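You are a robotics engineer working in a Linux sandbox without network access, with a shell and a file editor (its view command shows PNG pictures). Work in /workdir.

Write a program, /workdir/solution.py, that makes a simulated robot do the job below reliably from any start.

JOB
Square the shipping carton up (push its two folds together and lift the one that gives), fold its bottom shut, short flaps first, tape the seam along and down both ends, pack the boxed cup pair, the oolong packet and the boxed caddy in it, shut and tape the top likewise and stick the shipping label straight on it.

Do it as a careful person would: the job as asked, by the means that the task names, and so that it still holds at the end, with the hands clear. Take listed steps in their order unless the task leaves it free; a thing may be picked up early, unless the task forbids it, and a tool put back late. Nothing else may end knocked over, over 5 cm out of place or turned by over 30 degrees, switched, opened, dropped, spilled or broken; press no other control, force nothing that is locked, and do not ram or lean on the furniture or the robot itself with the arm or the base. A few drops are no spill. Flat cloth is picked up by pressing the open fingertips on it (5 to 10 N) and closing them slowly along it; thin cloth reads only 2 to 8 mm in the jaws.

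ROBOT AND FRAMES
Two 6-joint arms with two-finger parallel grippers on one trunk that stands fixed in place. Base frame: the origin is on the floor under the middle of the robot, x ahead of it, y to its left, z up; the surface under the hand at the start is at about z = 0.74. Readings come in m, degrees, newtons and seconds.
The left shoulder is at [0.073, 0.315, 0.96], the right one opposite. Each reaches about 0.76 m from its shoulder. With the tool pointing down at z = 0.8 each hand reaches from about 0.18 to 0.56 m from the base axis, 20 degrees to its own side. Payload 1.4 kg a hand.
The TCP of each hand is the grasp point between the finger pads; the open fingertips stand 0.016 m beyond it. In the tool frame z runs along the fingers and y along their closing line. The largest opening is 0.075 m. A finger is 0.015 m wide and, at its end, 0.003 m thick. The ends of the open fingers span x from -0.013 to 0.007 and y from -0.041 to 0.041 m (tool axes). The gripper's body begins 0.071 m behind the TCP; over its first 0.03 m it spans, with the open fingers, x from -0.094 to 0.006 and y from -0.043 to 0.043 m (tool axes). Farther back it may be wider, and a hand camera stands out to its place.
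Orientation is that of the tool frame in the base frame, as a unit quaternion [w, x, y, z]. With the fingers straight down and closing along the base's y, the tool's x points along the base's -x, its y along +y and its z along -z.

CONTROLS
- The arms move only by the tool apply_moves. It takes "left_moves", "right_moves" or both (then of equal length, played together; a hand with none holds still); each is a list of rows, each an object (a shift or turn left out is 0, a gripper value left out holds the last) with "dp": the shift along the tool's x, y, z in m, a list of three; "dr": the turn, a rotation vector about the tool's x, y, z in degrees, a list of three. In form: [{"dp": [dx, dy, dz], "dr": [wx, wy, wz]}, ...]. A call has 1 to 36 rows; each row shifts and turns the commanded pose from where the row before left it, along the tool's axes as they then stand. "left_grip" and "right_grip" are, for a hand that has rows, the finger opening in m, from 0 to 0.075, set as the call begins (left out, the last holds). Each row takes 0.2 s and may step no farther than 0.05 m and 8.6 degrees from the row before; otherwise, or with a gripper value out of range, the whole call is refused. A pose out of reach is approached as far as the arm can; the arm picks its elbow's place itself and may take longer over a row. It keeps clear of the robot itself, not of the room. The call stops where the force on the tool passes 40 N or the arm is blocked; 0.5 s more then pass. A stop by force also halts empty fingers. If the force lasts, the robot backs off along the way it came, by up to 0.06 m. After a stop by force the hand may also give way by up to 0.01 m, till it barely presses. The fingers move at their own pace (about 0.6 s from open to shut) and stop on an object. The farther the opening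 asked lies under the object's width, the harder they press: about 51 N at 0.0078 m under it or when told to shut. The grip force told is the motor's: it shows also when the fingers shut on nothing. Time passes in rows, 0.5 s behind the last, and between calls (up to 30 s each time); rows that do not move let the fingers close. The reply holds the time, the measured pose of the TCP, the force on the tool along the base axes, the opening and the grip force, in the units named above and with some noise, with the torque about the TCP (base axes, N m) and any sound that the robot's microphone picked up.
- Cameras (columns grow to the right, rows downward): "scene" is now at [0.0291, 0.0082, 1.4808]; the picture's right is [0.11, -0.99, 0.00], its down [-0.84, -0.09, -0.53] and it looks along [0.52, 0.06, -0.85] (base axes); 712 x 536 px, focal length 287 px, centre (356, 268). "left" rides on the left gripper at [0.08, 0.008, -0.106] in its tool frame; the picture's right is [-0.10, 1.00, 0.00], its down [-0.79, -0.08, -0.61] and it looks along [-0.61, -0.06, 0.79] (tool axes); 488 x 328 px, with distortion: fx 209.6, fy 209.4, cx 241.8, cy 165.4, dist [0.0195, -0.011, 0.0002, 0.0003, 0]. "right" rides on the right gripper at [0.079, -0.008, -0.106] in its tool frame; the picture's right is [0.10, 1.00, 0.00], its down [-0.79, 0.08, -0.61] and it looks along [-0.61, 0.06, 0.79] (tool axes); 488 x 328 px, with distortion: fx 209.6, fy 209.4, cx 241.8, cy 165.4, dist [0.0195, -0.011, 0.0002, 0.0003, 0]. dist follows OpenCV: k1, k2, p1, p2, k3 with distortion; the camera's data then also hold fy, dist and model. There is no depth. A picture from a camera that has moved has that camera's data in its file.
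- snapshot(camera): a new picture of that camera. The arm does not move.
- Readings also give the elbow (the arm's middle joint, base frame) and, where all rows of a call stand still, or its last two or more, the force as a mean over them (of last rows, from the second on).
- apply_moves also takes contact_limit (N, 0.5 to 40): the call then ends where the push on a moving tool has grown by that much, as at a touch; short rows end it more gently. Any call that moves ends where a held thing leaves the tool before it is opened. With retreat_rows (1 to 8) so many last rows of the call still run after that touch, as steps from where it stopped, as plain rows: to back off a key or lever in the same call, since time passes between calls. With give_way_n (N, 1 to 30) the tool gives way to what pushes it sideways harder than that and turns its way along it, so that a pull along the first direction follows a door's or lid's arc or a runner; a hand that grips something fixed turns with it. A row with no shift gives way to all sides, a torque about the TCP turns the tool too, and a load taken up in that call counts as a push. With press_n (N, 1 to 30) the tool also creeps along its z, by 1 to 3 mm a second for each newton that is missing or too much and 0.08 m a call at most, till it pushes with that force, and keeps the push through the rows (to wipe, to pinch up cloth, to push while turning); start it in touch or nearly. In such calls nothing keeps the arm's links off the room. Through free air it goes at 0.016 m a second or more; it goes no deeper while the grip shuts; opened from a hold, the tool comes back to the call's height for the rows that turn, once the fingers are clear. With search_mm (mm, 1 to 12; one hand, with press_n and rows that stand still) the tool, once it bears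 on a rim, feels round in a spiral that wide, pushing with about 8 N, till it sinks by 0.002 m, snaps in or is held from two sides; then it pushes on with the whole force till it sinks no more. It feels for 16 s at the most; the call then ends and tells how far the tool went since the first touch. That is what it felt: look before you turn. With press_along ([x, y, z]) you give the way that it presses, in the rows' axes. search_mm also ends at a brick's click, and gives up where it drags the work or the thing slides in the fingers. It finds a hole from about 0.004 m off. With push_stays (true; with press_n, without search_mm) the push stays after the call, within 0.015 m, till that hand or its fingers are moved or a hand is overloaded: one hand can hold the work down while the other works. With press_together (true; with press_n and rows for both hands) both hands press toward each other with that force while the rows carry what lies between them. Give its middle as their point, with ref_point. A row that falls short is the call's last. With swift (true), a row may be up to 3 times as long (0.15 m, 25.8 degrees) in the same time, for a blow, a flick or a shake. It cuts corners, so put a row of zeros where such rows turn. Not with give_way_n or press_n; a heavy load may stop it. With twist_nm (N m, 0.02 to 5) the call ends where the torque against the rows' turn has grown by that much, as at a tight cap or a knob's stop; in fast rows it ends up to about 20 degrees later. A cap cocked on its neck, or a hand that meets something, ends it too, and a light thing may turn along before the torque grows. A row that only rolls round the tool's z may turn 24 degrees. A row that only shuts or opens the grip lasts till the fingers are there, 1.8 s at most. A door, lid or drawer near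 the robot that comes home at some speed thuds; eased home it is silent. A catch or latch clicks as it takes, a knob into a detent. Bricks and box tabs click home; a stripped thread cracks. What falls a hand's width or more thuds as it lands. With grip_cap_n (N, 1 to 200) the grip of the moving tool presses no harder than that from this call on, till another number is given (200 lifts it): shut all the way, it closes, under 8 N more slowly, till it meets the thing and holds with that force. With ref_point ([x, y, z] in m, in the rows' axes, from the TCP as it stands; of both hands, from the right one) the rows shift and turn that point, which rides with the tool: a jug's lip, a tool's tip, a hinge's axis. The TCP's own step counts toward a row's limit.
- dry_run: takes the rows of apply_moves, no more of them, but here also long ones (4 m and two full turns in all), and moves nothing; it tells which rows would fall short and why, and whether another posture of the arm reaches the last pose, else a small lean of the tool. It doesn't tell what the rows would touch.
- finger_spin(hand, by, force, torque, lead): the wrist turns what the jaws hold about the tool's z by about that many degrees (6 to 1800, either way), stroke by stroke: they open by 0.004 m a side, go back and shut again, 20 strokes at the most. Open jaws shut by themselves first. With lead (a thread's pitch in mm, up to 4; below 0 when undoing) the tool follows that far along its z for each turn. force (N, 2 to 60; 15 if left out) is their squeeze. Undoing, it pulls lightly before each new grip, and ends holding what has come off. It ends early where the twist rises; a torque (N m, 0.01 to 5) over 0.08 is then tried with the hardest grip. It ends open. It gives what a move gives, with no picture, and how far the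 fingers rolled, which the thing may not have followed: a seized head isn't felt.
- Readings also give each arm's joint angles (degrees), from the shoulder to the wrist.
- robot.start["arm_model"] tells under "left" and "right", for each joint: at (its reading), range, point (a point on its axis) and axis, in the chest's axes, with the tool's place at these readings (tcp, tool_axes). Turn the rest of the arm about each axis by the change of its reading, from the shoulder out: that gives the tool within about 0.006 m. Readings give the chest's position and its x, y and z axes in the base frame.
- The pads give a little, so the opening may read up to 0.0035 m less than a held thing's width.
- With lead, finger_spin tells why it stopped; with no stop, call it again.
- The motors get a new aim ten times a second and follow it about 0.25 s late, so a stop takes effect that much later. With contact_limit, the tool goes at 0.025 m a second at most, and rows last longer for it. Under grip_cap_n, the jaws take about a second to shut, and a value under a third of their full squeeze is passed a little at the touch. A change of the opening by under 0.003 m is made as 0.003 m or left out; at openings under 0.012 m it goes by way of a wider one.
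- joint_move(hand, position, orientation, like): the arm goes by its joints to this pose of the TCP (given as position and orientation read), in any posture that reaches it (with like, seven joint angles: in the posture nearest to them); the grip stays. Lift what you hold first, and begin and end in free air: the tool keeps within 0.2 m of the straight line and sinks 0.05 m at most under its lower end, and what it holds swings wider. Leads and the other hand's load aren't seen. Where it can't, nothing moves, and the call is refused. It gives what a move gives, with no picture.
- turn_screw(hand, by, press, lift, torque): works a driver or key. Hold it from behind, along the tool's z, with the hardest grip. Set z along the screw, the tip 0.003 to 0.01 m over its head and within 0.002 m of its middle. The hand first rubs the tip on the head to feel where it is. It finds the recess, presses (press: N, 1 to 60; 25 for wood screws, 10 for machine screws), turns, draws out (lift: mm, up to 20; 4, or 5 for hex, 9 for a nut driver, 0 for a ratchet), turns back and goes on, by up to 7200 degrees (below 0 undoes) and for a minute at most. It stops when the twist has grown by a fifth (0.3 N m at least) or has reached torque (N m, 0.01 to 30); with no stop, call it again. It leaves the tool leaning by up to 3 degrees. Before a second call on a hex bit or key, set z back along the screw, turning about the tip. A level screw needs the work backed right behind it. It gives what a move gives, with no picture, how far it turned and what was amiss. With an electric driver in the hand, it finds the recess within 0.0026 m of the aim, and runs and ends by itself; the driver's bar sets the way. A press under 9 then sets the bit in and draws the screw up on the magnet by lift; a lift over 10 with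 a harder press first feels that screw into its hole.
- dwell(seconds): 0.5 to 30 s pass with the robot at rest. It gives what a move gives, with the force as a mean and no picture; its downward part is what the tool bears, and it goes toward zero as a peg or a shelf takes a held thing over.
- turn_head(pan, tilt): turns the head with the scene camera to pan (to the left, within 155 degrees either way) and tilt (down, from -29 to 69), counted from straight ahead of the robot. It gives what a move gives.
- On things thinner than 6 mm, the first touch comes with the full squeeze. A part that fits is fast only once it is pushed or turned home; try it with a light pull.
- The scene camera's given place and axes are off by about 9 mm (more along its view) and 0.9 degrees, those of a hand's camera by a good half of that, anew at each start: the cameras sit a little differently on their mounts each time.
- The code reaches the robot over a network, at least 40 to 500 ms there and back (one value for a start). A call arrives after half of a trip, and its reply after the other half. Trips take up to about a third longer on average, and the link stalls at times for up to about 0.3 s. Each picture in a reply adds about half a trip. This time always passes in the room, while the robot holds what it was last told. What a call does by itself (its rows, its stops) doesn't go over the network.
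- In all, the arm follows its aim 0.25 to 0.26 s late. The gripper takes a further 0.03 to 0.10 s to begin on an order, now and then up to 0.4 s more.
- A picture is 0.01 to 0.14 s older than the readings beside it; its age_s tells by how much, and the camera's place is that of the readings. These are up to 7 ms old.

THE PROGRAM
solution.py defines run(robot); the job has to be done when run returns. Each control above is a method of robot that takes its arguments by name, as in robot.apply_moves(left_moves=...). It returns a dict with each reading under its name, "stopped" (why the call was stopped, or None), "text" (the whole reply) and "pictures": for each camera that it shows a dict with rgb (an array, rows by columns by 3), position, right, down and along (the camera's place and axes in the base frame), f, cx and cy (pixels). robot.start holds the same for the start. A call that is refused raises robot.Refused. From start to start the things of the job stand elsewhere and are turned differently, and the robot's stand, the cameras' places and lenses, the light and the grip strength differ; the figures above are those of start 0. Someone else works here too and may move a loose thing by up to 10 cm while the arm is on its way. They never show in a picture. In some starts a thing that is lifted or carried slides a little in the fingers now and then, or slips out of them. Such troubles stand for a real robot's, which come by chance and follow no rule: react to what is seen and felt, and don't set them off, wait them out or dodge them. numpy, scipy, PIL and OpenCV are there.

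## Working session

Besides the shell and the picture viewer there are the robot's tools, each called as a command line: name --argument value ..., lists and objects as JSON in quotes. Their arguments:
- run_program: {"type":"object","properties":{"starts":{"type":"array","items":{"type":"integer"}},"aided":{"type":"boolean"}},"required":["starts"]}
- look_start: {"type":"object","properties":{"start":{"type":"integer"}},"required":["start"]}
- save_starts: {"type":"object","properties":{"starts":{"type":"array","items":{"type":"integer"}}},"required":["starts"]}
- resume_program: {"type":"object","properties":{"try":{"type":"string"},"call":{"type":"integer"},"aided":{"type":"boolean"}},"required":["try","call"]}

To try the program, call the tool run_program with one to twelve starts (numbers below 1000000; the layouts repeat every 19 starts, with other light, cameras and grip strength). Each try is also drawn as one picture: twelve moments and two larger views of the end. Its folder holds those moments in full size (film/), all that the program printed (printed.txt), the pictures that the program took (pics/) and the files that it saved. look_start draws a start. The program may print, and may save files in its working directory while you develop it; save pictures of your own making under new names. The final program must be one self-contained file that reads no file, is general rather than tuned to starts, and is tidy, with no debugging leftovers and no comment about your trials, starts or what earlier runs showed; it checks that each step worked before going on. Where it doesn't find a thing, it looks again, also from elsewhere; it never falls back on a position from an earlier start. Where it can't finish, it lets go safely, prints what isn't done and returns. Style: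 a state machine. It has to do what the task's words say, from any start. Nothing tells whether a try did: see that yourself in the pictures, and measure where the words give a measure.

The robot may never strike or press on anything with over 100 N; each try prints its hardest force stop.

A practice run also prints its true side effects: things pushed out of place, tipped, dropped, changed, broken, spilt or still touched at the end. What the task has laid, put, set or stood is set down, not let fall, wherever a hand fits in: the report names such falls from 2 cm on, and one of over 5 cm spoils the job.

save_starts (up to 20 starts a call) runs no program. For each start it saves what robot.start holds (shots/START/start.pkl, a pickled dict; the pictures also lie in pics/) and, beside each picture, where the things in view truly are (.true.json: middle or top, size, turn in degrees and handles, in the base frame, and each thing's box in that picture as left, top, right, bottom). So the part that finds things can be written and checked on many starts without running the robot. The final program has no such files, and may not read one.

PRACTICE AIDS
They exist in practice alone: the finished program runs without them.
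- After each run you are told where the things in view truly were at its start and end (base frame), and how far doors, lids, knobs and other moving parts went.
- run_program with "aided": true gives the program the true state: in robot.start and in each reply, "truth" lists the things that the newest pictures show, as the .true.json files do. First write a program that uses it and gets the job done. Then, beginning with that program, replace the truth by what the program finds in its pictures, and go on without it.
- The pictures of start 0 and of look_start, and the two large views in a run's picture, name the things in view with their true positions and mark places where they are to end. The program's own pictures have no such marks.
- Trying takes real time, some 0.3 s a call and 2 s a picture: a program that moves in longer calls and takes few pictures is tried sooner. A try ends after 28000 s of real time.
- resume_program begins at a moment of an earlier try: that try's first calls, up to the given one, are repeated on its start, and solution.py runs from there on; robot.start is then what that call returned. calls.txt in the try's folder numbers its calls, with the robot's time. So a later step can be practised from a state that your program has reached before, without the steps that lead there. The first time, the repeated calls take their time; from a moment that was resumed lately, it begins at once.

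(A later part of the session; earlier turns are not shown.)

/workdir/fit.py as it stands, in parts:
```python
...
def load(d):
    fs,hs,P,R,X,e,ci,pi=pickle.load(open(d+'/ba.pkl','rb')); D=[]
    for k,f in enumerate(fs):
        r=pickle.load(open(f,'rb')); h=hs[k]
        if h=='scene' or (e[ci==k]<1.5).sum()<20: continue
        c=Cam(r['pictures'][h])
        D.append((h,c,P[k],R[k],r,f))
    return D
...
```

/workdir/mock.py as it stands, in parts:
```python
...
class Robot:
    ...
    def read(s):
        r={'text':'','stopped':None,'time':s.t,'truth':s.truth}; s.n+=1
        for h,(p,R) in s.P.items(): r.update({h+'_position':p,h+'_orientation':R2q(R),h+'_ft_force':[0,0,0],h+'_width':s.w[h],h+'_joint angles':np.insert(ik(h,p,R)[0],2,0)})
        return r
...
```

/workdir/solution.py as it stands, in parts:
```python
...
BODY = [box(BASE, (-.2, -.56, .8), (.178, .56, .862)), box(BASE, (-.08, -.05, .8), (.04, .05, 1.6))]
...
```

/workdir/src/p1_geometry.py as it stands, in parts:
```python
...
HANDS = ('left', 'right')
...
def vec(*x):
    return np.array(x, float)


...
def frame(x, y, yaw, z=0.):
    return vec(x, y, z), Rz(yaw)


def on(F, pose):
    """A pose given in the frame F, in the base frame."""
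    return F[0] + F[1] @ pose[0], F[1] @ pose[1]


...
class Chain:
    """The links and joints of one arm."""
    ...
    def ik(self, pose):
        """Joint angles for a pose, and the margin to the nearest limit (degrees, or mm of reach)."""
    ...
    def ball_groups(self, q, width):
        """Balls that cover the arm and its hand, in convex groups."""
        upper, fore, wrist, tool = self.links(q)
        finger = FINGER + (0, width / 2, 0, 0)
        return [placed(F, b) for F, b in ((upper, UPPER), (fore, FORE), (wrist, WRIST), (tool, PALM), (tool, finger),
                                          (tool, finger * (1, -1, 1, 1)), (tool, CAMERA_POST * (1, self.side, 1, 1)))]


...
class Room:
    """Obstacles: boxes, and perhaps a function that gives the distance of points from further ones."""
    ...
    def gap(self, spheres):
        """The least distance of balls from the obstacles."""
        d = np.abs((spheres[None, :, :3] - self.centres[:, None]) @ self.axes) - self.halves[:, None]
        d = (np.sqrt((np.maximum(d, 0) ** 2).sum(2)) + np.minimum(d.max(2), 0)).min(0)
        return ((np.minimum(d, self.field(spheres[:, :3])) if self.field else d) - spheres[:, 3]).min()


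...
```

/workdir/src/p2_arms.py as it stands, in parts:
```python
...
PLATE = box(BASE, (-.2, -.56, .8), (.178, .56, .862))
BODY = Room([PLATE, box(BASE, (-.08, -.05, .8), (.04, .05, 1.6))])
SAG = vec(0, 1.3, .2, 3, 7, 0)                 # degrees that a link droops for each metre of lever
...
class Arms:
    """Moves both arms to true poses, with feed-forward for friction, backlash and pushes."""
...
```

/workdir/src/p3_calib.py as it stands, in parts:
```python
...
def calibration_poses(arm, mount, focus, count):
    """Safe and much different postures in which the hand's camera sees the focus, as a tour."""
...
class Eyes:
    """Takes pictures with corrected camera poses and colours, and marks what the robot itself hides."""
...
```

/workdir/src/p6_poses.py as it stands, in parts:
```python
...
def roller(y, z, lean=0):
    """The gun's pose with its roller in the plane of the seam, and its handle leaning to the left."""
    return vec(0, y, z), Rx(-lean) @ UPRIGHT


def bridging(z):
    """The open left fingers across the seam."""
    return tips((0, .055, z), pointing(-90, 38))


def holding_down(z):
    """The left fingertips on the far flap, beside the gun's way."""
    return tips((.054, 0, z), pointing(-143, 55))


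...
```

View /workdir/tmp/a.png

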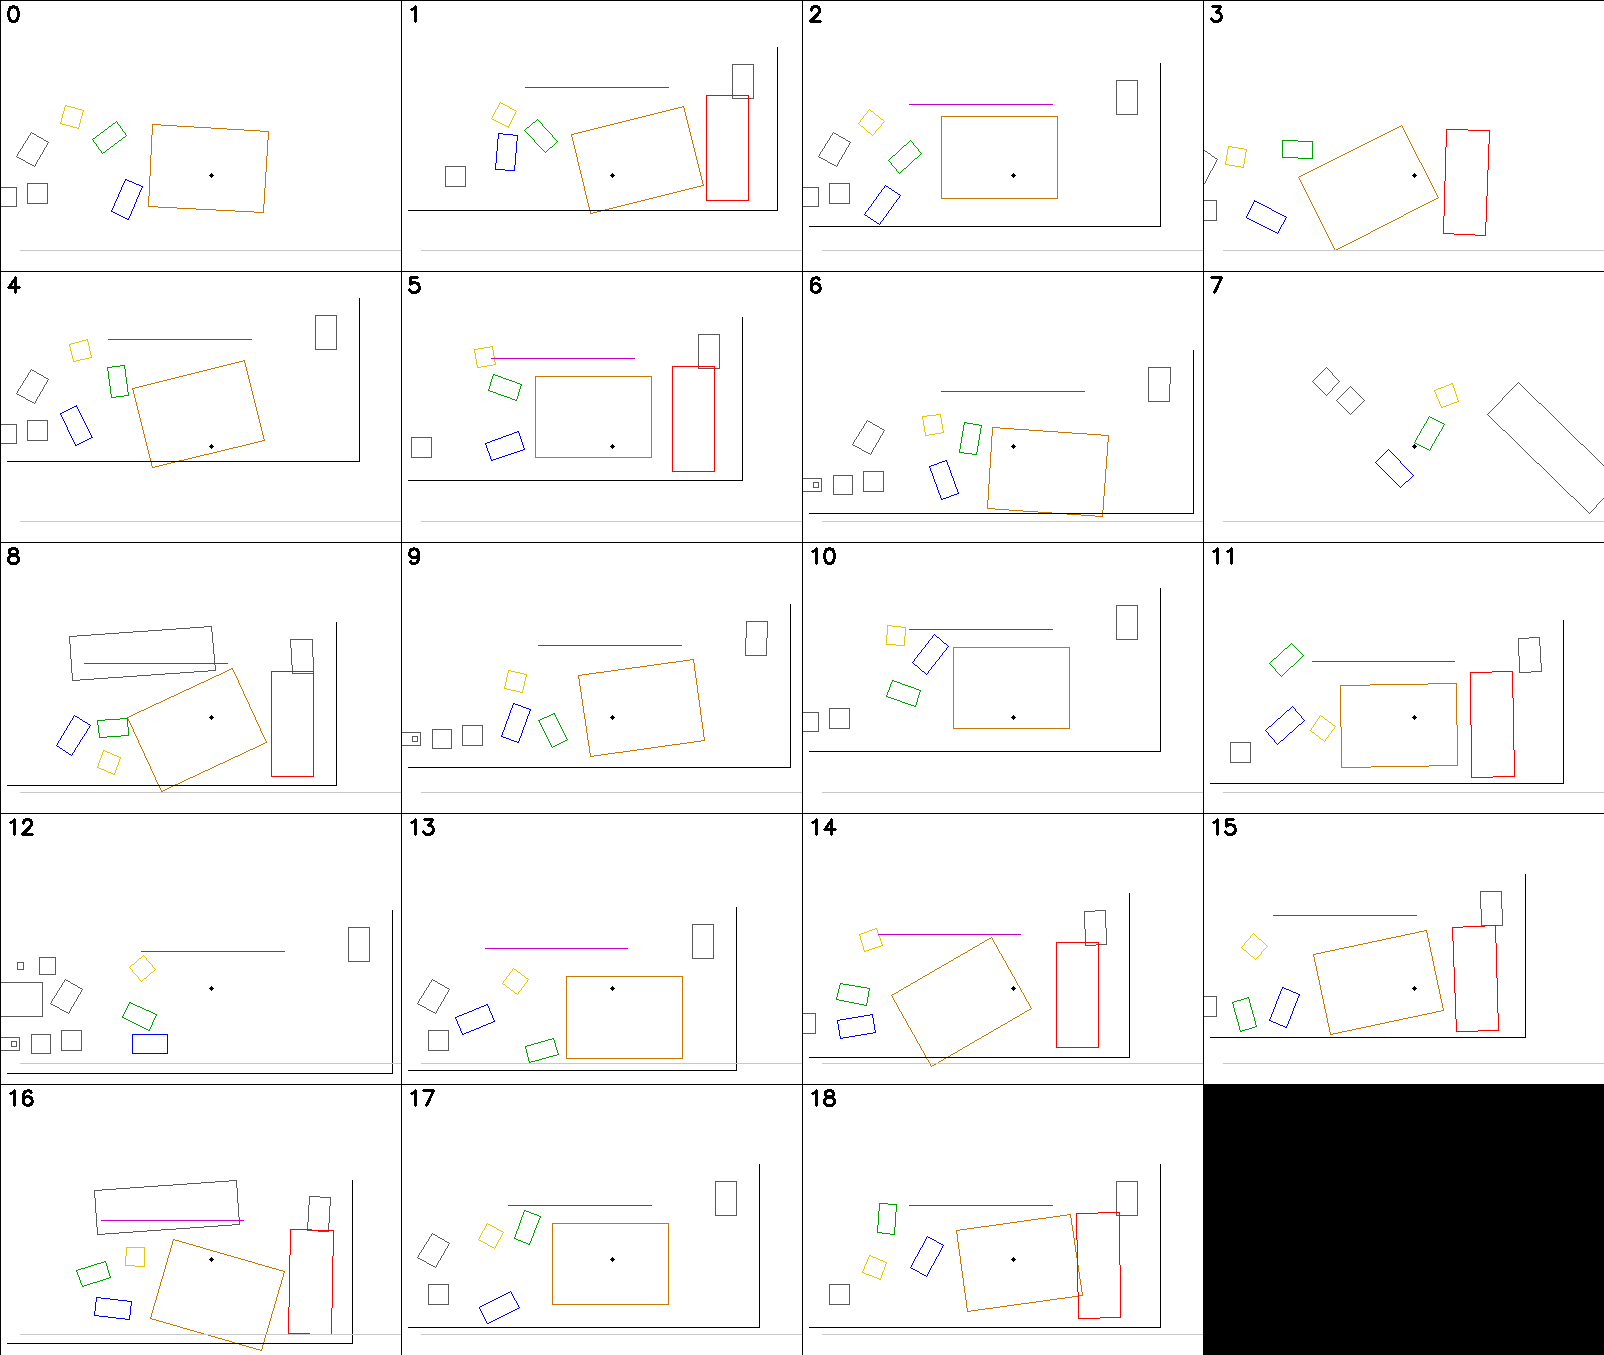

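View /workdir/start0/pics/000_scene.png

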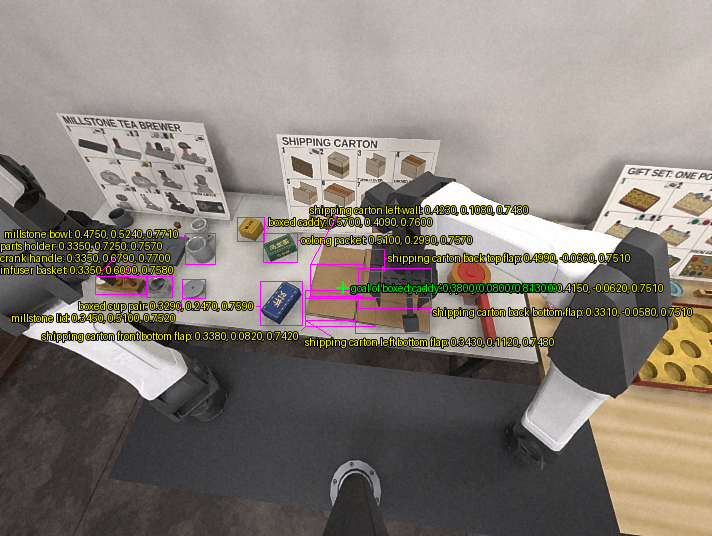

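```bash
cd /workdir && cat > t.py <<'E'
exec(open('load.py').read())
A={h:Chain(h) for h in HANDS}
K=[(-.14,-.045,5),(-.1145,-.055,0),(-.09,.022,0),(-.015,.0175,5),(.08,.0175,42),(.128,-.002,52),(.1145,-.058,54),(.1145,-.058,30),(.1145,-.058,24),(.15,-.05,24),(.16,.05,20)]
for z in (.9045,.8355):
  for x,y,yaw in ((.40,-.03,60),(.37,-.03,60),(.37,0,50),(.34,-.03,60)):
    F=frame(x,y,yaw,z); print(z,x,y,yaw)
    for n,h,p in [(str(a),'right',on(roller(*a),TAPING_GRIP)) for a in K]+[('br','left',bridging(.075)),('br0','left',bridging(0)),('hold','left',holding_down(0))]:
        q,m=A[h].ik(on(F,p)); g=BODY.gap(np.vstack(A[h].ball_groups(q,0))[5:])
        if m<6 or g<.012: print('   ',n,np.round(q),round(m),round(g*1000))
E
python3 t.py
```

```text
0.9045 0.4 -0.03 60
    (0.128, -0.002, 52) [ 92.  -3. 135. -34. 130. -47.] 40 -28
    (0.1145, -0.058, 54) [ 91.   6. 144. -52. 129. -50.] 31 -22
0.9045 0.37 -0.03 60
    (0.128, -0.002, 52) [ 98.  -3. 135. -33. 136. -46.] 40 -58
    (0.1145, -0.058, 54) [ 97.   6. 143. -51. 135. -49.] 32 -52
0.9045 0.37 0 50
    (0.08, 0.0175, 42) [ 84.   0. 119. -19. 131. -36.] 47 6
    (0.128, -0.002, 52) [ 95.  16. 113. -29. 142. -44.] 36 -46
    (0.1145, -0.058, 54) [ 94.  22. 121. -44. 142. -47.] 36 -41
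    (0.15, -0.05, 24) [ 84.   2. 124. -24. 127. -17.] 51 10
0.9045 0.34 -0.03 60
    (0.08, 0.0175, 42) [ 90. -18. 134. -17. 126. -37.] 41 -15
    (0.128, -0.002, 52) [104.  -2. 133. -32. 141. -45.] 37 -86
    (0.1145, -0.058, 54) [103.   7. 142. -50. 140. -47.] 33 -82
    (0.1145, -0.058, 30) [ 87. -16. 144. -28. 121. -25.] 31 -2
    (0.15, -0.05, 24) [ 89. -17. 140. -23. 122. -19.] 35 -10
    (0.16, 0.05, 20) [ 87. -21. 119.   3. 120. -15.] 56 -3
0.8355 0.4 -0.03 60
    (0.128, -0.002, 52) [ 92.   8. 143. -53. 130. -47.] 32 -28
    (0.1145, -0.058, 54) [ 91.  23. 147. -73. 129. -50.] 15 -22
0.8355 0.37 -0.03 60
    (0.128, -0.002, 52) [ 98.   8. 143. -52. 136. -46.] 32 -58
    (0.1145, -0.058, 54) [ 97.  23. 147. -71. 135. -49.] 17 -52
    br0 [ 54.  14. 127.   4. 104.  19.] 48 9
0.8355 0.37 0 50
    (0.08, 0.0175, 42) [ 84.   7. 129. -36. 131. -36.] 46 6
    (0.128, -0.002, 52) [ 95.  24. 120. -44. 142. -44.] 36 -46
    (0.1145, -0.058, 54) [ 94.  34. 124. -59. 142. -47.] 29 -41
    (0.15, -0.05, 24) [ 84.  10. 133. -42. 127. -17.] 42 10
0.8355 0.34 -0.03 60
    (0.08, 0.0175, 42) [ 90. -11. 146. -36. 126. -37.] 29 -15
    (0.128, -0.002, 52) [104.   9. 141. -50. 141. -45.] 34 -86
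    (0.1145, -0.058, 54) [103.  23. 146. -69. 140. -47.] 19 -82
    (0.1145, -0.058, 30) [ 87.  -3. 154. -50. 121. -25.] 21 -2
    (0.15, -0.05, 24) [ 89.  -7. 151. -43. 122. -19.] 24 -10
    (0.16, 0.05, 20) [ 87. -20. 134. -13. 120. -15.] 41 -3
    br0 [ 58.  10. 131.   4. 107.  23.] 44 3
```

```bash
cd /workdir && cat > t.py <<'E'
exec(open('load.py').read())
A={h:Chain(h) for h in HANDS}
for z in (.9045,.8355):
  for x,y,yaw in ((.40,-.03,60),):
    F=frame(x,y,yaw,z); print(z,x,y,yaw)
    for a in ((.128,-.002,52),(.1145,-.058,54)):
        P=on(F,on(roller(*a),TAPING_GRIP)); q,m=A['right'].ik(P); print(a,P[0],P[1][:,2],P[1][:,0])
        for k,g in enumerate(A['right'].ball_groups(q,0)):
            for s in g:
                for n,b in enumerate(BODY.boxes):
                    d=Room([b]).gap(s[None])
                    if d<.02: print('   ',k,s,n,round(d*1000))
E
python3 t.py; ls runs/05[5-7]*/; cat runs/057_start2/log.txt | cut -c1-200 | tail -50
```

```text
0.9045 0.4 -0.03 60
(0.128, -0.002, 52) [0.175 0.107 1.05 ] [ 0.611  0.784 -0.107] [ 0.585 -0.538 -0.606]
    1 [ 0.051 -0.073  1.105  0.04 ] 1 -14
    2 [ 0.05  -0.044  1.1    0.034] 1 -24
    2 [ 0.048 -0.     1.094  0.036] 1 -28
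    2 [0.048 0.004 1.15  0.034] 1 -26
    3 [0.077 0.038 1.089 0.034] 1 3
(0.1145, -0.058, 54) [0.183 0.102 0.989] [ 0.614  0.783 -0.102] [ 0.603 -0.549 -0.579]
    1 [ 0.055 -0.077  1.041  0.04 ] 1 -9
    2 [ 0.055 -0.047  1.037  0.034] 1 -19
    2 [ 0.054 -0.004  1.031  0.036] 1 -22
    2 [ 0.054 -0.     1.087  0.034] 1 -20
    3 [0.084 0.034 1.027 0.034] 1 10
0.8355 0.4 -0.03 60
(0.128, -0.002, 52) [0.175 0.107 0.981] [ 0.611  0.784 -0.107] [ 0.585 -0.538 -0.606]
    1 [ 0.051 -0.073  1.036  0.04 ] 1 -14
    2 [ 0.05  -0.044  1.031  0.034] 1 -24
    2 [ 0.048 -0.     1.025  0.036] 1 -28
    2 [0.048 0.004 1.081 0.034] 1 -26
    3 [0.077 0.038 1.02  0.034] 1 3
(0.1145, -0.058, 54) [0.183 0.102 0.92 ] [ 0.614  0.783 -0.102] [ 0.603 -0.549 -0.579]
    1 [ 0.056 -0.09   1.046  0.032] 1 11
    1 [ 0.055 -0.077  0.972  0.04 ] 1 -9
    2 [ 0.055 -0.047  0.968  0.034] 1 -19
    2 [ 0.054 -0.004  0.962  0.036] 1 -22
    2 [ 0.054 -0.     1.018  0.034] 1 -20
    3 [0.084 0.034 0.958 0.034] 1 10
    6 [ 0.169 -0.042  0.891  0.02 ] 0 9
runs/055_start2/:
b_s.pkl
b_s.png
c1_s.pkl
c1_s.png
c2_s.pkl
c2_s.png
c_s.pkl
c_s.png
calls.txt
d_s.pkl
d_s.png
film
film.png
h_s.pkl
h_s.png
k_s.pkl
k_s.png
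l_s.pkl
l_s.png
log.txt
m_s.pkl
m_s.png
mark_a.pkl
mark_b.pkl
mark_c.pkl
mark_d.pkl
mark_e.pkl
mark_p.pkl
mark_z.pkl
marks.txt
o_s.pkl
o_s.png
p_s.pkl
p_s.png
pics
printed.txt
solution.py
t0_s.pkl
t0_s.png
t1_s.pkl
t1_s.png
t2_s.pkl
t2_s.png

runs/056_start2/:
a_s.pkl
a_s.png
aa_l.pkl
aa_l.png
aa_r.pkl
aa_r.png
aa_s.pkl
aa_s.png
b_s.pkl
b_s.png
bridge_s.pkl
bridge_s.png
c_s.pkl
c_s.png
calls.txt
d_s.pkl
d_s.png
e_s.pkl
e_s.png
f_s.pkl
f_s.png
film
film.png
g_s.pkl
g_s.png
h_s.pkl
h_s.png
i_s.pkl
i_s.png
j_s.pkl
j_s.png
k_s.pkl
k_s.png
l_s.pkl
l_s.png
log.txt
m37_s.pkl
m37_s.png
m45_s.pkl
m45_s.png
mark_a.pkl
mark_b.pkl
mark_c.pkl
mark_f.pkl
mark_l.pkl
marks.txt
n_s.pkl
n_s.png
o_s.pkl
o_s.png
pics
printed.txt
solution.py
t0_s.pkl
t0_s.png
t1_s.pkl
t1_s.png
t2_s.pkl
t2_s.png

runs/057_start2/:
calls.txt
f1.pkl
f1.png
f2.pkl
f2.png
film
film.png
l.pkl
l.png
lf.pkl
lf.png
log.txt
mark_a.pkl
mark_b.pkl
mark_c.pkl
marks.txt
pics
printed.txt
r.pkl
r.png
solution.py
t0_s.pkl
t0_s.png
t1_s.pkl
t1_s.png
t2_s.pkl
t2_s.png
    red tape gun {'centre': [0.402, -0.288, 0.769], 'size': [0.307, 0.125, 0.058], 'yaw': -58.0, 'tilt': 0, 'foot_top_z': [0.74, 0.798], 'handles': [[0.337, -0.219, 0.769]]}
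    red tape gun {'centre': [0.423, -0.296, 0.769], 'size': [0.307, 0.125, 0.058], 'yaw': -3.0, 'tilt': 0, 'foot_top_z': [0.74, 0.798], 'handles': [[0.329, -0.308, 0.769]]}
MARK a 815.8
   CARTON None front c [0.431, 0.048, 0.79] yaw -31.0 tilt 90 | bbf=90 btf=90 bw=92 ftf=90 ltf=89 lw=87 rtf=89 rw=87
t825.3 l [0.3451 0.1005 0.8242] e [ 0 -3  2] [-0.6 -0.7 -0.6] F [-2.7  2.9  0.5] w 0.0361
t825.3 r [ 0.4611 -0.1419  0.8293] e [11 -8  7] [-1.5 -3.4 -0.3] F [ 1.5 -5.4  8.3] w 0.0357
   CARTON t0 front c [0.435, 0.043, 0.79] yaw -31.0 tilt 90 | bbf=90 btf=90 bw=92 ftf=90 ltf=89 lw=87 rtf=89 rw=87
t826.8 l [0.3895 0.117  0.8277] e [ 9 -7  6] [-1.3 -2.9 -1. ] F [-1.7 -0.3  0.1] w 0.0361
t826.8 r [ 0.4477 -0.1352  0.8283] e [27 -3  6] [-0.9 -9.6  1.2] F [ 4.8 -5.7  6.6] w 0.0361
t828.2 l [0.425  0.1291 0.8198] e [ 8 -8 -2] [-1.5 -1.3  0.3] F [-1.6  0.7  0. ] w 0.0361
t828.2 r [ 0.4181 -0.1255  0.8345] e [28 -4 13] [ -1.2 -10.8   1.6] F [ 2.9 -4.8  5.3] w 0.0361
t829.4 l [0.4534 0.1372 0.8147] e [ 0 -3 -7] [-0.   0.3  0.4] F [-3.4 -0.1  0.6] w 0.0361
t829.4 r [ 0.39   -0.1065  0.841 ] e [29 -4 19] [ -1.9 -11.3   1.2] F [ 2.4 -6.   6.5] w 0.0361
t830.9 l [0.476  0.1266 0.8102] e [-10  -9 -12] [ 0.9  1.7 -1.3] F [-4.2 -0.6  1.1] w 0.0361
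t830.9 r [ 0.3591 -0.0629  0.8554] e [25 13 33] [  1.7 -10.4   2. ] F [ 2.  -1.4  7.9] w 0.0357
   CARTON t1 front c [0.504, 0.02, 0.79] yaw -80.0 tilt 90 | bbf=90 btf=90 bw=92 ftf=90 ltf=89 lw=87 rtf=89 rw=87
  >> heard: thud, thud
   CARTON t2 front c [0.504, 0.019, 0.79] yaw -80.0 tilt 90 | bbf=90 btf=90 bw=92 ftf=90 ltf=89 lw=87 rtf=89 rw=87
MARK b 835.0
   CARTON None front c [0.504, 0.019, 0.79] yaw -80.0 tilt 90 | bbf=90 btf=90 bw=92 ftf=90 ltf=89 lw=87 rtf=89 rw=87
MARK c 864.6
```

```bash
cd /workdir && sed -i 's/box(BASE, (-.08, -.05, .8), (.04, .05, 1.6))/box(BASE, (-.06, -.028, .8), (.002, .028, 1.6))/' src/p2_arms.py && cat > t.py <<'E'
exec(open('load.py').read())
A={h:Chain(h) for h in HANDS}
K=[(-.14,-.045,5),(-.1145,-.055,0),(-.09,.022,0),(-.015,.0175,5),(.08,.0175,42),(.128,-.002,52),(.1145,-.058,54),(.1145,-.058,24),(.16,.05,20)]
P=[('right',on(roller(*a),TAPING_GRIP)) for a in K]+[('left',bridging(.075)),('left',bridging(0)),('left',holding_down(0))]
ys=np.arange(.12,-.22,-.03)
for z in (.9045,.8355):
 for yaw in (30,40,50,60,70,80):
  print(z,yaw,' '.join('%5d'%round(y*100) for y in ys))
  for x in np.arange(.46,.29,-.03):
    o=[]
    for y in ys:
        F=frame(x,y,yaw,z); best=(9,'')
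        for k,(h,p) in enumerate(P):
            q,m=A[h].ik(on(F,p)); g=BODY.gap(np.vstack(A[h].ball_groups(q,0))[5:])*500
            best=min(best,(m,'j%x'%k),(g,'b%x'%k))
        o.append('%3d%2s'%(best[0],best[1] if best[0]<9 else '') if best[0]>-10 else '  .'+best[1])
    print('   %.2f   '%x,' '.join(o))
E
python3 t.py
```

```text
0.9045 30    12     9     6     3     0    -3    -6    -9   -12   -15   -18   -21
   0.46      .j5   .jb   .jb   .jb   .jb   .jb   .jb   .jb   .jb   .jb   .jb   .jb
   0.43      .j5   .jb  -6jb  -3jb   0jb   2jb   1jb  -6jb   .jb   .jb   .jb   .jb
   0.40      .j5  -8j5   2jb   7jb   9     9     9     9     9     0jb   .jb   .jb
   0.37      .j5  -7j5   9     9     9     9     9     9     9     9     9    -1jb
   0.34      .j5  -8j5   9     8b5   9     9     9     5b5   4b5   5b5   6b5   6b5
   0.31      .j5   .j5   2b5   0b5   0b5   0b5   0b5  -5b5  -7b5  -7b5  -8b5  -9b5
0.9045 40    12     9     6     3     0    -3    -6    -9   -12   -15   -18   -21
   0.46     -3jb   2jb   8jb   9     9     9     9     9     2jb  -7jb   .jb   .jb
   0.43      4jb   9     9     9     9     9     9     9     9     9     5jb  -8jb
   0.40      9     9     9     9     9     9     9     9     9     9     9     9  
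   0.37      9     8b5   8b5   8b5   9     6b5   4b5   4b5   5b5   5b5   5b5   9  
   0.34      3b5   0b5   0b5   0b5  -1b5  -4b5  -7b5  -7b5  -9b5  -9b5  -9b5  -3b5
   0.31     -1b5  -9b5  -9b5  -8b5   .b5   .b6   .b5   .b5   .b6   .b5   .b5  -8b5
0.9045 50    12     9     6     3     0    -3    -6    -9   -12   -15   -18   -21
   0.46      9     9     9     9     9     9     9     9     9     9     9     0j9
   0.43      9     9     9     9     9     9     9     9     9     9     9     7j6
   0.40      9     9     9     9     8b5   8b5   9     9     9     9     9     7j6
   0.37      2b5   2b5   1b5  -1b5  -3b5  -3b5  -4b5  -4b5  -4b5   0b5   9     8j6
   0.34     -6b5  -6b5  -8b5   .b6   .b5   .b5   .b6   .b5   .b5  -5b5   4b5   6b5
   0.31      .b5   .b5   .b5   .b5   .b6   .b5   .b5   .b5   .b5   .b5  -8b5  -6b5
0.9045 60    12     9     6     3     0    -3    -6    -9   -12   -15   -18   -21
   0.46      9     9     9     9     9     9     9     9     9     8j6   3j6  -9j9
   0.43      9     9     9     9     9     9     9     9     9     7j6   2j6   0j6
   0.40      8b5   5b5   4b5   4b5   4b5   4b5   5b5   9     9     7j6   2j6   0j6
   0.37     -1b5  -4b5  -8b5  -7b5  -9b5   .b5  -9b5  -1b5   7b5   7b5   3j6   1j6
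   0.34      .b5   .b5   .b5   .b5   .b5   .b5   .b5  -9b5  -7b5  -6b5   5j6   3j6
   0.31      .b5   .b5   .b6   .b5   .b5   .b6   .b5   .b5   .b5  -8b5   1b5   7j7
0.9045 70    12     9     6     3     0    -3    -6    -9   -12   -15   -18   -21
   0.46      9     9     9     9     9     9     9     8j6   3j6   0j6  -2j9   .j9
   0.43      9     9     9     9     9     9     9     7j6   2j6   0j6  -1j6   .j9
   0.40      4b5   4b5   5b5   5b5   5b5   9     9     6j6   2j6   0j6   0j6  -9j6
   0.37     -8b5  -7b5  -9b5  -9b5  -9b5   0b5   0b5   0b5   3j6   0j6   0j6  -1j6
   0.34      .b5   .b5   .b5   .b5   .b5   .b5   .b5  -9b5   0b5   2j6   1j6   4j6
   0.31      .b6   .b5   .b5   .b6   .b5   .b5   .b6   .b5   0b5   5j6   4j7  -2j7
0.9045 80    12     9     6     3     0    -3    -6    -9   -12   -15   -18   -21
   0.46      .j2  -3j2   4j2   9     9     8j6   4j6   0j6   0j6  -5j2   .j2   .j2
   0.43      9     9     9     9     9     7j6   2j6   0j6  -1j6  -3j6   .j6   .j9
   0.40      9     9     9     9     9     6j6   2j6   0j6  -1j6  -9j6   .j6   .j5
   0.37     -4b5  -4b5  -4b5  -2b5  -2b5  -2b5   2j6   0j6   0j6  -6j6   .j6   .j5
   0.34      .b5   .b5   .b5   .b5   .b5  -8b5  -1b5   0j6   0j6   0j6   5j4   .j8
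   0.31      .b5   .b5   .b5   .b5   .b6   .b5  -6b5   3j6   1j6   3j6   2j5   .j8
0.8355 30    12     9     6     3     0    -3    -6    -9   -12   -15   -18   -21
   0.46      .j5   .jb  -7jb  -5jb  -5jb  -5jb   .jb   .jb   .jb   .jb   .jb   .jb
   0.43      .j5   2jb   7jb   9     9     9     9     9     0jb   .jb   .jb   .jb
   0.40      .j5   4jb   6b6   6b6   6b6   6b6   6b6   6b6   6b6   6b6   3jb   .jb
   0.37      .j5   4b6   4b6   4b6   4b6   4b6   4b6   4b6   4b6   4b6   4b6   4b6
   0.34      .j5   4b6   4b6   4b6   4b6   4b6   4b6   4b6   4b6   4b6   4b6   4b6
   0.31      .j5   4b6   4b6   0b5   0b5   0b5  -1b5  -5b5  -7b5  -7b5  -8b5  -9b5
0.8355 40    12     9     6     3     0    -3    -6    -9   -12   -15   -18   -21
   0.46      9     9     9     9     9     9     9     9     9     7jb  -5jb   .jb
   0.43      9     9     9     9     9     9     9     9     9     9     9     5jb
   0.40      4b6   4b6   4b6   4b6   4b6   4b6   4b6   4b6   4b6   4b6   4b6   4b6
   0.37      4b6   4b6   4b6   4b6   4b6   4b6   4b6   4b6   4b6   4b6   4b6   4b6
   0.34      4b6   0b5   0b5   0b5  -1b5  -4b5  -7b5  -7b5  -9b5  -9b5  -9b5  -3b5
   0.31      2ba  -6b5   .b5   .b5   .b5   .b6   .b5   .b5   .b6   .b5   .b5  -8b5
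0.8355 50    12     9     6     3     0    -3    -6    -9   -12   -15   -18   -21
   0.46      9     9     9     9     9     9     9     9     9     8j6   4j6   0j6
   0.43      8b6   8b6   8b6   8b6   8b6   8b6   8b6   8b6   8b6   8b6   4j6   0j6
   0.40      4b6   4b6   4b6   4b6   4b6   4b6   4b6   4b6   4b6   4b6   4b6   0j6
   0.37      1b5   2b5   1b5  -1b5  -3b5  -3b5  -4b5  -4b5  -4b5   0b5   4j7   0j6
   0.34     -7b5  -7b5  -9b5   .b6   .b5   .b5   .b6   .b5   .b5  -5b5   2ba   1j7
   0.31      .b5   .b6   .b6   .b5   .b6   .b5   .b5   .b5   .b5   .b5  -8b5  -6b5
0.8355 60    12     9     6     3     0    -3    -6    -9   -12   -15   -18   -21
   0.46      9     9     9     9     9     9     9     7j6   3j6   0j6  -4j6   .j6
   0.43      7b6   7b6   7b6   7b6   7b6   7b6   7b6   7j6   3j6   0j6  -6j6   .j6
   0.40      4b6   4b6   4b5   4b5   4b6   4b6   4b6   4b6   4b6   0j6  -6j6   .j6
   0.37     -2b5  -4b5  -8b5  -7b5  -9b5   .b5  -9b5  -1b5   4ba   0j6  -5j6   .j6
   0.34      .b5   .b5   .b5   .b5   .b5   .b5   .b5  -9b5  -7b5  -6b5  -3j6  -8j6
   0.31      .b6   .b5   .b6   .b5   .b5   .b6   .b5   .b5   .b5  -8b5   0j6  -5j7
0.8355 70    12     9     6     3     0    -3    -6    -9   -12   -15   -18   -21
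   0.46      9     9     9     9     9     6j6   3j6   0j6  -4j6   .j6   .j6   .j6
   0.43      9     9     9     9     9     6j6   2j6   0j6  -6j6   .j6   .j6   .j6
   0.40      4b5   4b5   4b6   4b6   4b6   4b6   3j6   0j6  -7j6   .j6   .j6   .j6
   0.37     -8b5  -7b5  -9b5  -9b5  -9b5   0b5   0b5   0b5  -6j6   .j6   .j6   .j6
   0.34      .b5   .b5   .b5   .b5   .b5   .b5   .b5  -9b5  -3j6  -9j6   .j6   .j6
   0.31      .b6   .b5   .b5   .b6   .b5   .b5   .b6   .b5   0b5  -5j6   .j7   .j7
0.8355 80    12     9     6     3     0    -3    -6    -9   -12   -15   -18   -21
   0.46      9     9     9     6j6   3j6   0j6  -3j6  -9j6   .j6   .j6   .j6   .j9
   0.43      9     9     9     6j6   2j6  -1j6  -6j6   .j6   .j6   .j6   .j6   .j6
   0.40      4ba   4ba   4ba   4ba   2j6  -1j6  -7j6   .j6   .j6   .j6   .j6   .j5
   0.37     -4b5  -4b5  -4b5  -2b5  -2b5  -2b5  -6j6   .j6   .j6   .j6   .j6   .j5
   0.34      .b5   .b5   .b5   .b5   .b5  -8b5  -4j6   .j6   .j6   .j6  -9j4   .j8
   0.31      .b5   .b5   .b5   .b5   .b6   .b5  -6b5  -7j6   .j6   .j6   .j4   .j8
```

```bash
cd /workdir && cat src/x_collect.py; grep CARTON runs/055_start2/log.txt | cut -c1-170 | sed 's/front c //' | awk 'NR>4' | sed 's/ [bflr]bf=[-0-9]*//g' | cut -c4- | awk '!/None/ || NR%3==0'; cut -c1-200 runs/056_start2/log.txt | tail -32; cat > t.py <<'E'
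exec(open('load.py').read())
class R: pass
r=R(); r.start=pickle.load(open('shots/4/start.pkl','rb')); A=Arms(r); E=Eyes(r,A)
for p in calibration_poses(A['left'],E.mount['left'],vec(.6,.05,.83),12):
    c=on(p,E.mount['left']); print(c[0],'right',c[1][:,0],'down',c[1][:,1],np.round(A['left'].ik(p)[0]))
E
python3 t.py
```

```text
import pickle,time
def run(robot):
    t0=time.time()
    A=Arms(robot); S=robot.start; out=[]
    mount={h:on(inverse(fk(h,A[h].read)),camera_pose(S['pictures'][h])) for h in HANDS}
    p,R=camera_pose(S['pictures']['scene']); f=p+R[:,2]*(.8-p[2])/R[2,2]; focus=unit(f*[1,1,0])*.6+[0,0,.83]
    low=[box(BASE,(-1,-1,0),(1,1,.865))]
    A.travel({h:fk(h,REST) for h in HANDS},near_zone(focus),{h:0 for h in HANDS})
    def snap(c):
        r=robot.snapshot(camera=c); a=A[c] if c!='scene' else None
        out.append(dict(cam=c,pic=r['pictures'][c],truth=r.get('truth'),**({} if a is None else dict(read=a.read.copy(),lead=a.lead.copy(),cmd=ik(c,a.command)[0]))))
    snap('scene')
    for h in HANDS:
        for P in calibration_poses(h,mount[h],focus,16):
            try: A.travel({h:P},near_zone(focus)); snap(h)
            except Setback as e: print(h,e)
        A.park(near_zone(focus),[h])
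    snap('scene')
    pickle.dump((out,mount),open('cal.pkl','wb')); print('real',time.time()-t0)
CARTON b [0.461, 0.082, 0.79] yaw -86.0 tilt 89 | btf=0 bw=92 ftf=0 ltf=50 lw=87 rtf=58 rw=87
CARTON c [0.46, 0.082, 0.792] yaw -86.0 tilt 91 | btf=0 bw=92 ftf=0 ltf=101 lw=87 rtf=107 rw=87
CARTON c1 [0.46, 0.082, 0.792] yaw -86.0 tilt 91 | btf=0 bw=92 ftf=0 ltf=52 lw=87 rtf=107 rw=87
CARTON c2 [0.46, 0.082, 0.791] yaw -86.0 tilt 90 | btf=0 bw=92 ftf=0 ltf=101 lw=87 rtf=106 rw=87
CARTON d [0.461, 0.082, 0.79] yaw -86.0 tilt 90 | btf=52 bw=92 ftf=0 ltf=101 lw=87 rtf=94 rw=87
CARTON h [0.461, 0.083, 0.79] yaw -86.0 tilt 90 | btf=27 bw=92 ftf=0 ltf=101 lw=87 rtf=88 rw=87
CARTON None [0.461, 0.083, 0.79] yaw -86.0 tilt 90 | btf=41 bw=92 ftf=0 ltf=101 lw=87 rtf=88 rw=87
CARTON k [0.463, 0.089, 0.79] yaw -84.0 tilt 90 | btf=75 bw=92 ftf=0 ltf=88 lw=87 rtf=89 rw=87
CARTON l [0.463, 0.089, 0.79] yaw -84.0 tilt 90 | btf=90 bw=92 ftf=0 ltf=90 lw=87 rtf=90 rw=87
CARTON m [0.463, 0.089, 0.79] yaw -84.0 tilt 90 | btf=90 bw=92 ftf=0 ltf=90 lw=87 rtf=90 rw=87
CARTON None [0.464, 0.09, 0.79] yaw -84.0 tilt 90 | btf=90 bw=92 ftf=31 ltf=90 lw=87 rtf=90 rw=87
CARTON None [0.464, 0.09, 0.79] yaw -84.0 tilt 90 | btf=90 bw=92 ftf=76 ltf=90 lw=87 rtf=90 rw=87
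CARTON o [0.461, 0.088, 0.79] yaw -83.0 tilt 90 | btf=52 bw=92 ftf=52 ltf=88 lw=87 rtf=88 rw=87
CARTON p [0.461, 0.088, 0.79] yaw -83.0 tilt 90 | btf=52 bw=92 ftf=52 ltf=88 lw=87 rtf=88 rw=87
   CARTON None front c [0.431, 0.048, 0.79] yaw -31.0 tilt 90 |in [0.394, -0.013, 0.748] -31.0 | bbf=90 btf=52 bw=92 fbf=90 ftf=52 lbf=89 ltf=88 lw=87 rtf=88
   CARTON bridge front c [0.431, 0.048, 0.79] yaw -31.0 tilt 90 |in [0.394, -0.013, 0.748] -31.0 | bbf=90 btf=90 bw=92 fbf=90 ftf=89 lbf=89 ltf=90 lw=87 rtf=90
   CARTON None front c [0.431, 0.048, 0.79] yaw -31.0 tilt 90 |in [0.394, -0.013, 0.748] -31.0 | bbf=90 btf=90 bw=92 fbf=90 ftf=89 lbf=89 ltf=90 lw=87 rtf=90
   CARTON aa front c [0.431, 0.048, 0.79] yaw -31.0 tilt 90 |in [0.394, -0.013, 0.748] -31.0 | bbf=90 btf=90 bw=92 fbf=90 ftf=90 lbf=89 ltf=90 lw=87 rtf=90
MARK b 721.9
  >> heard: rip
     a read [ -15. -114.  -53.] true (array([  -4., -118.,  -52.]), 0.5, 93) [-0.2 -4.  -2.5] [0.431, 0.048, 0.79] -31.0
  >> heard: snap, rip
     b read [ -17. -114.  -22.] true (array([  -6., -117.,  -22.]), -0.6, 92) [ 0.8 -4.5 -7.2] [0.431, 0.048, 0.79] -31.0
  >> heard: rip
     c read [ -17. -116.   -2.] true (array([  -6., -117.,   -3.]), -0.7, 92) [ 0.5 -3.1 -5.9] [0.431, 0.048, 0.79] -31.0
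     d read [-18. -86.  20.] true (array([ -8., -86.,  19.]), -1.7, 92) [ 1.8 -3.  -3.6] [0.431, 0.048, 0.79] -31.0
  >> heard: rip
     e read [-20. -85.  14.] true (array([ -9., -86.,  15.]), -1.2, 92) [ 0.7 -2.9  3.7] [0.431, 0.048, 0.79] -31.0
  >> heard: rip, rip
     f read [-19. -21.  14.] true (array([-10., -21.,  16.]), 5.6, 92) [ 0.6 -2.8  2. ] [0.431, 0.048, 0.79] -31.0
MARK f 736.6
     g read [-20. -21.  14.] true (array([ -8., -20.,  16.]), 5.1, 92) [ 2.4 -2.1  1.8] [0.431, 0.048, 0.79] -31.0
  >> heard: rip, rip, rip, rip, rip
     h read [-18.  73.  15.] true (array([-10.,  72.,  17.]), 44.3, 91) [-1.  -0.5  2.7] [0.431, 0.048, 0.79] -31.0
     i read [-23.  94.  16.] true (array([-14.,  95.,  17.]), 50.5, 90) [-2.2 -1.3 -2.2] [0.431, 0.048, 0.79] -31.0
     j read [-20. 122.  -3.] true (array([-11., 124.,  -4.]), 53.4, 91) [-0.2  0.3 -2.7] [0.431, 0.048, 0.79] -31.0
     k read [-20. 108.  -4.] true (array([-11., 115.,  -6.]), 55.6, 91) [-0.3  4.6 -2.1] [0.431, 0.048, 0.79] -31.0
  >> heard: rip, snap, rip
     l read [-19. 109. -56.] true (array([-10., 114., -56.]), 56.1, 91) [-0.1  5.5 -1. ] [0.431, 0.048, 0.79] -31.0
MARK l 762.2
     m45 read [-14. 110. -52.] true (array([ -5., 115., -53.]), 46.4, 92) [ 2.2  3.7 -6.1] [0.431, 0.048, 0.79] -31.0
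  >> heard: snap
     m37 read [-14. 111. -51.] true (array([ -5., 116., -52.]), 38.6, 93) [ 0.7  5.2 -5. ] [0.431, 0.048, 0.79] -31.0
     n read [ -9. 162.  55.] true (array([  0., 166.,  53.]), 20.1, 93) [-0.  -0.6 -5.2] [0.431, 0.048, 0.79] -31.0
     o read [-247. -100.   83.] true (array([-274.,  -94.,   85.]), -2.2, 92) [ 0.2  1.2 -5. ] [0.431, 0.048, 0.79] -31.0
MARK c 779.5
[0.44  0.078 1.195] right [ 0.637 -0.614  0.466] down [-0.66  -0.747 -0.08 ] [ 47.  36.  55.  64. 134. -80.]
[0.234 0.065 1.243] right [ 0.302 -0.87   0.391] down [-0.919 -0.374 -0.122] [ 79.   4.  88.  73. 138. -74.]
[0.2   0.302 1.182] right [ 0.72  -0.086  0.689] down [-0.482 -0.776  0.406] [ 52. -31. 112.  69. 122. -47.]
[0.278 0.178 1.014] right [0.505 0.144 0.851] down [-0.251 -0.919  0.304] [ 51.  10. 120.  21. 143. -32.]
[0.225 0.239 1.097] right [ 0.272 -0.58   0.768] down [-0.806 -0.573 -0.147] [ 65. -34. 153.  11. 141. -84.]
[0.327 0.37  1.041] right [ 0.255 -0.354  0.9  ] down [-0.782 -0.623 -0.023] [  11.  -26.  164.  -29.   90. -102.]
[0.424 0.302 1.2  ] right [ 0.639 -0.555  0.532] down [-0.73  -0.656  0.193] [  20.   -4.   99.   48.  103. -102.]
[0.185 0.158 1.007] right [-0.207  0.303 -0.93 ] down [0.078 0.953 0.293] [  5. -35. 164. -15.  58.  76.]
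[ 0.156 -0.003  1.026] right [-0.208  0.038 -0.977] down [-0.115  0.991  0.063] [ 57. -18. 164. -44. 116. 105.]
[0.367 0.265 1.227] right [-0.888 -0.368 -0.277] down [-0.291  0.914 -0.281] [-17.  -4. 106.  54.  37. 105.]
[0.156 0.085 1.211] right [-0.716  0.27  -0.644] down [0.093 0.951 0.295] [ 33. -35. 113.  59.  83. 105.]
[0.45  0.121 1.246] right [-0.943  0.04  -0.332] down [0.036 0.999 0.018] [  6.  27.  55.  76.  55. 100.]
```

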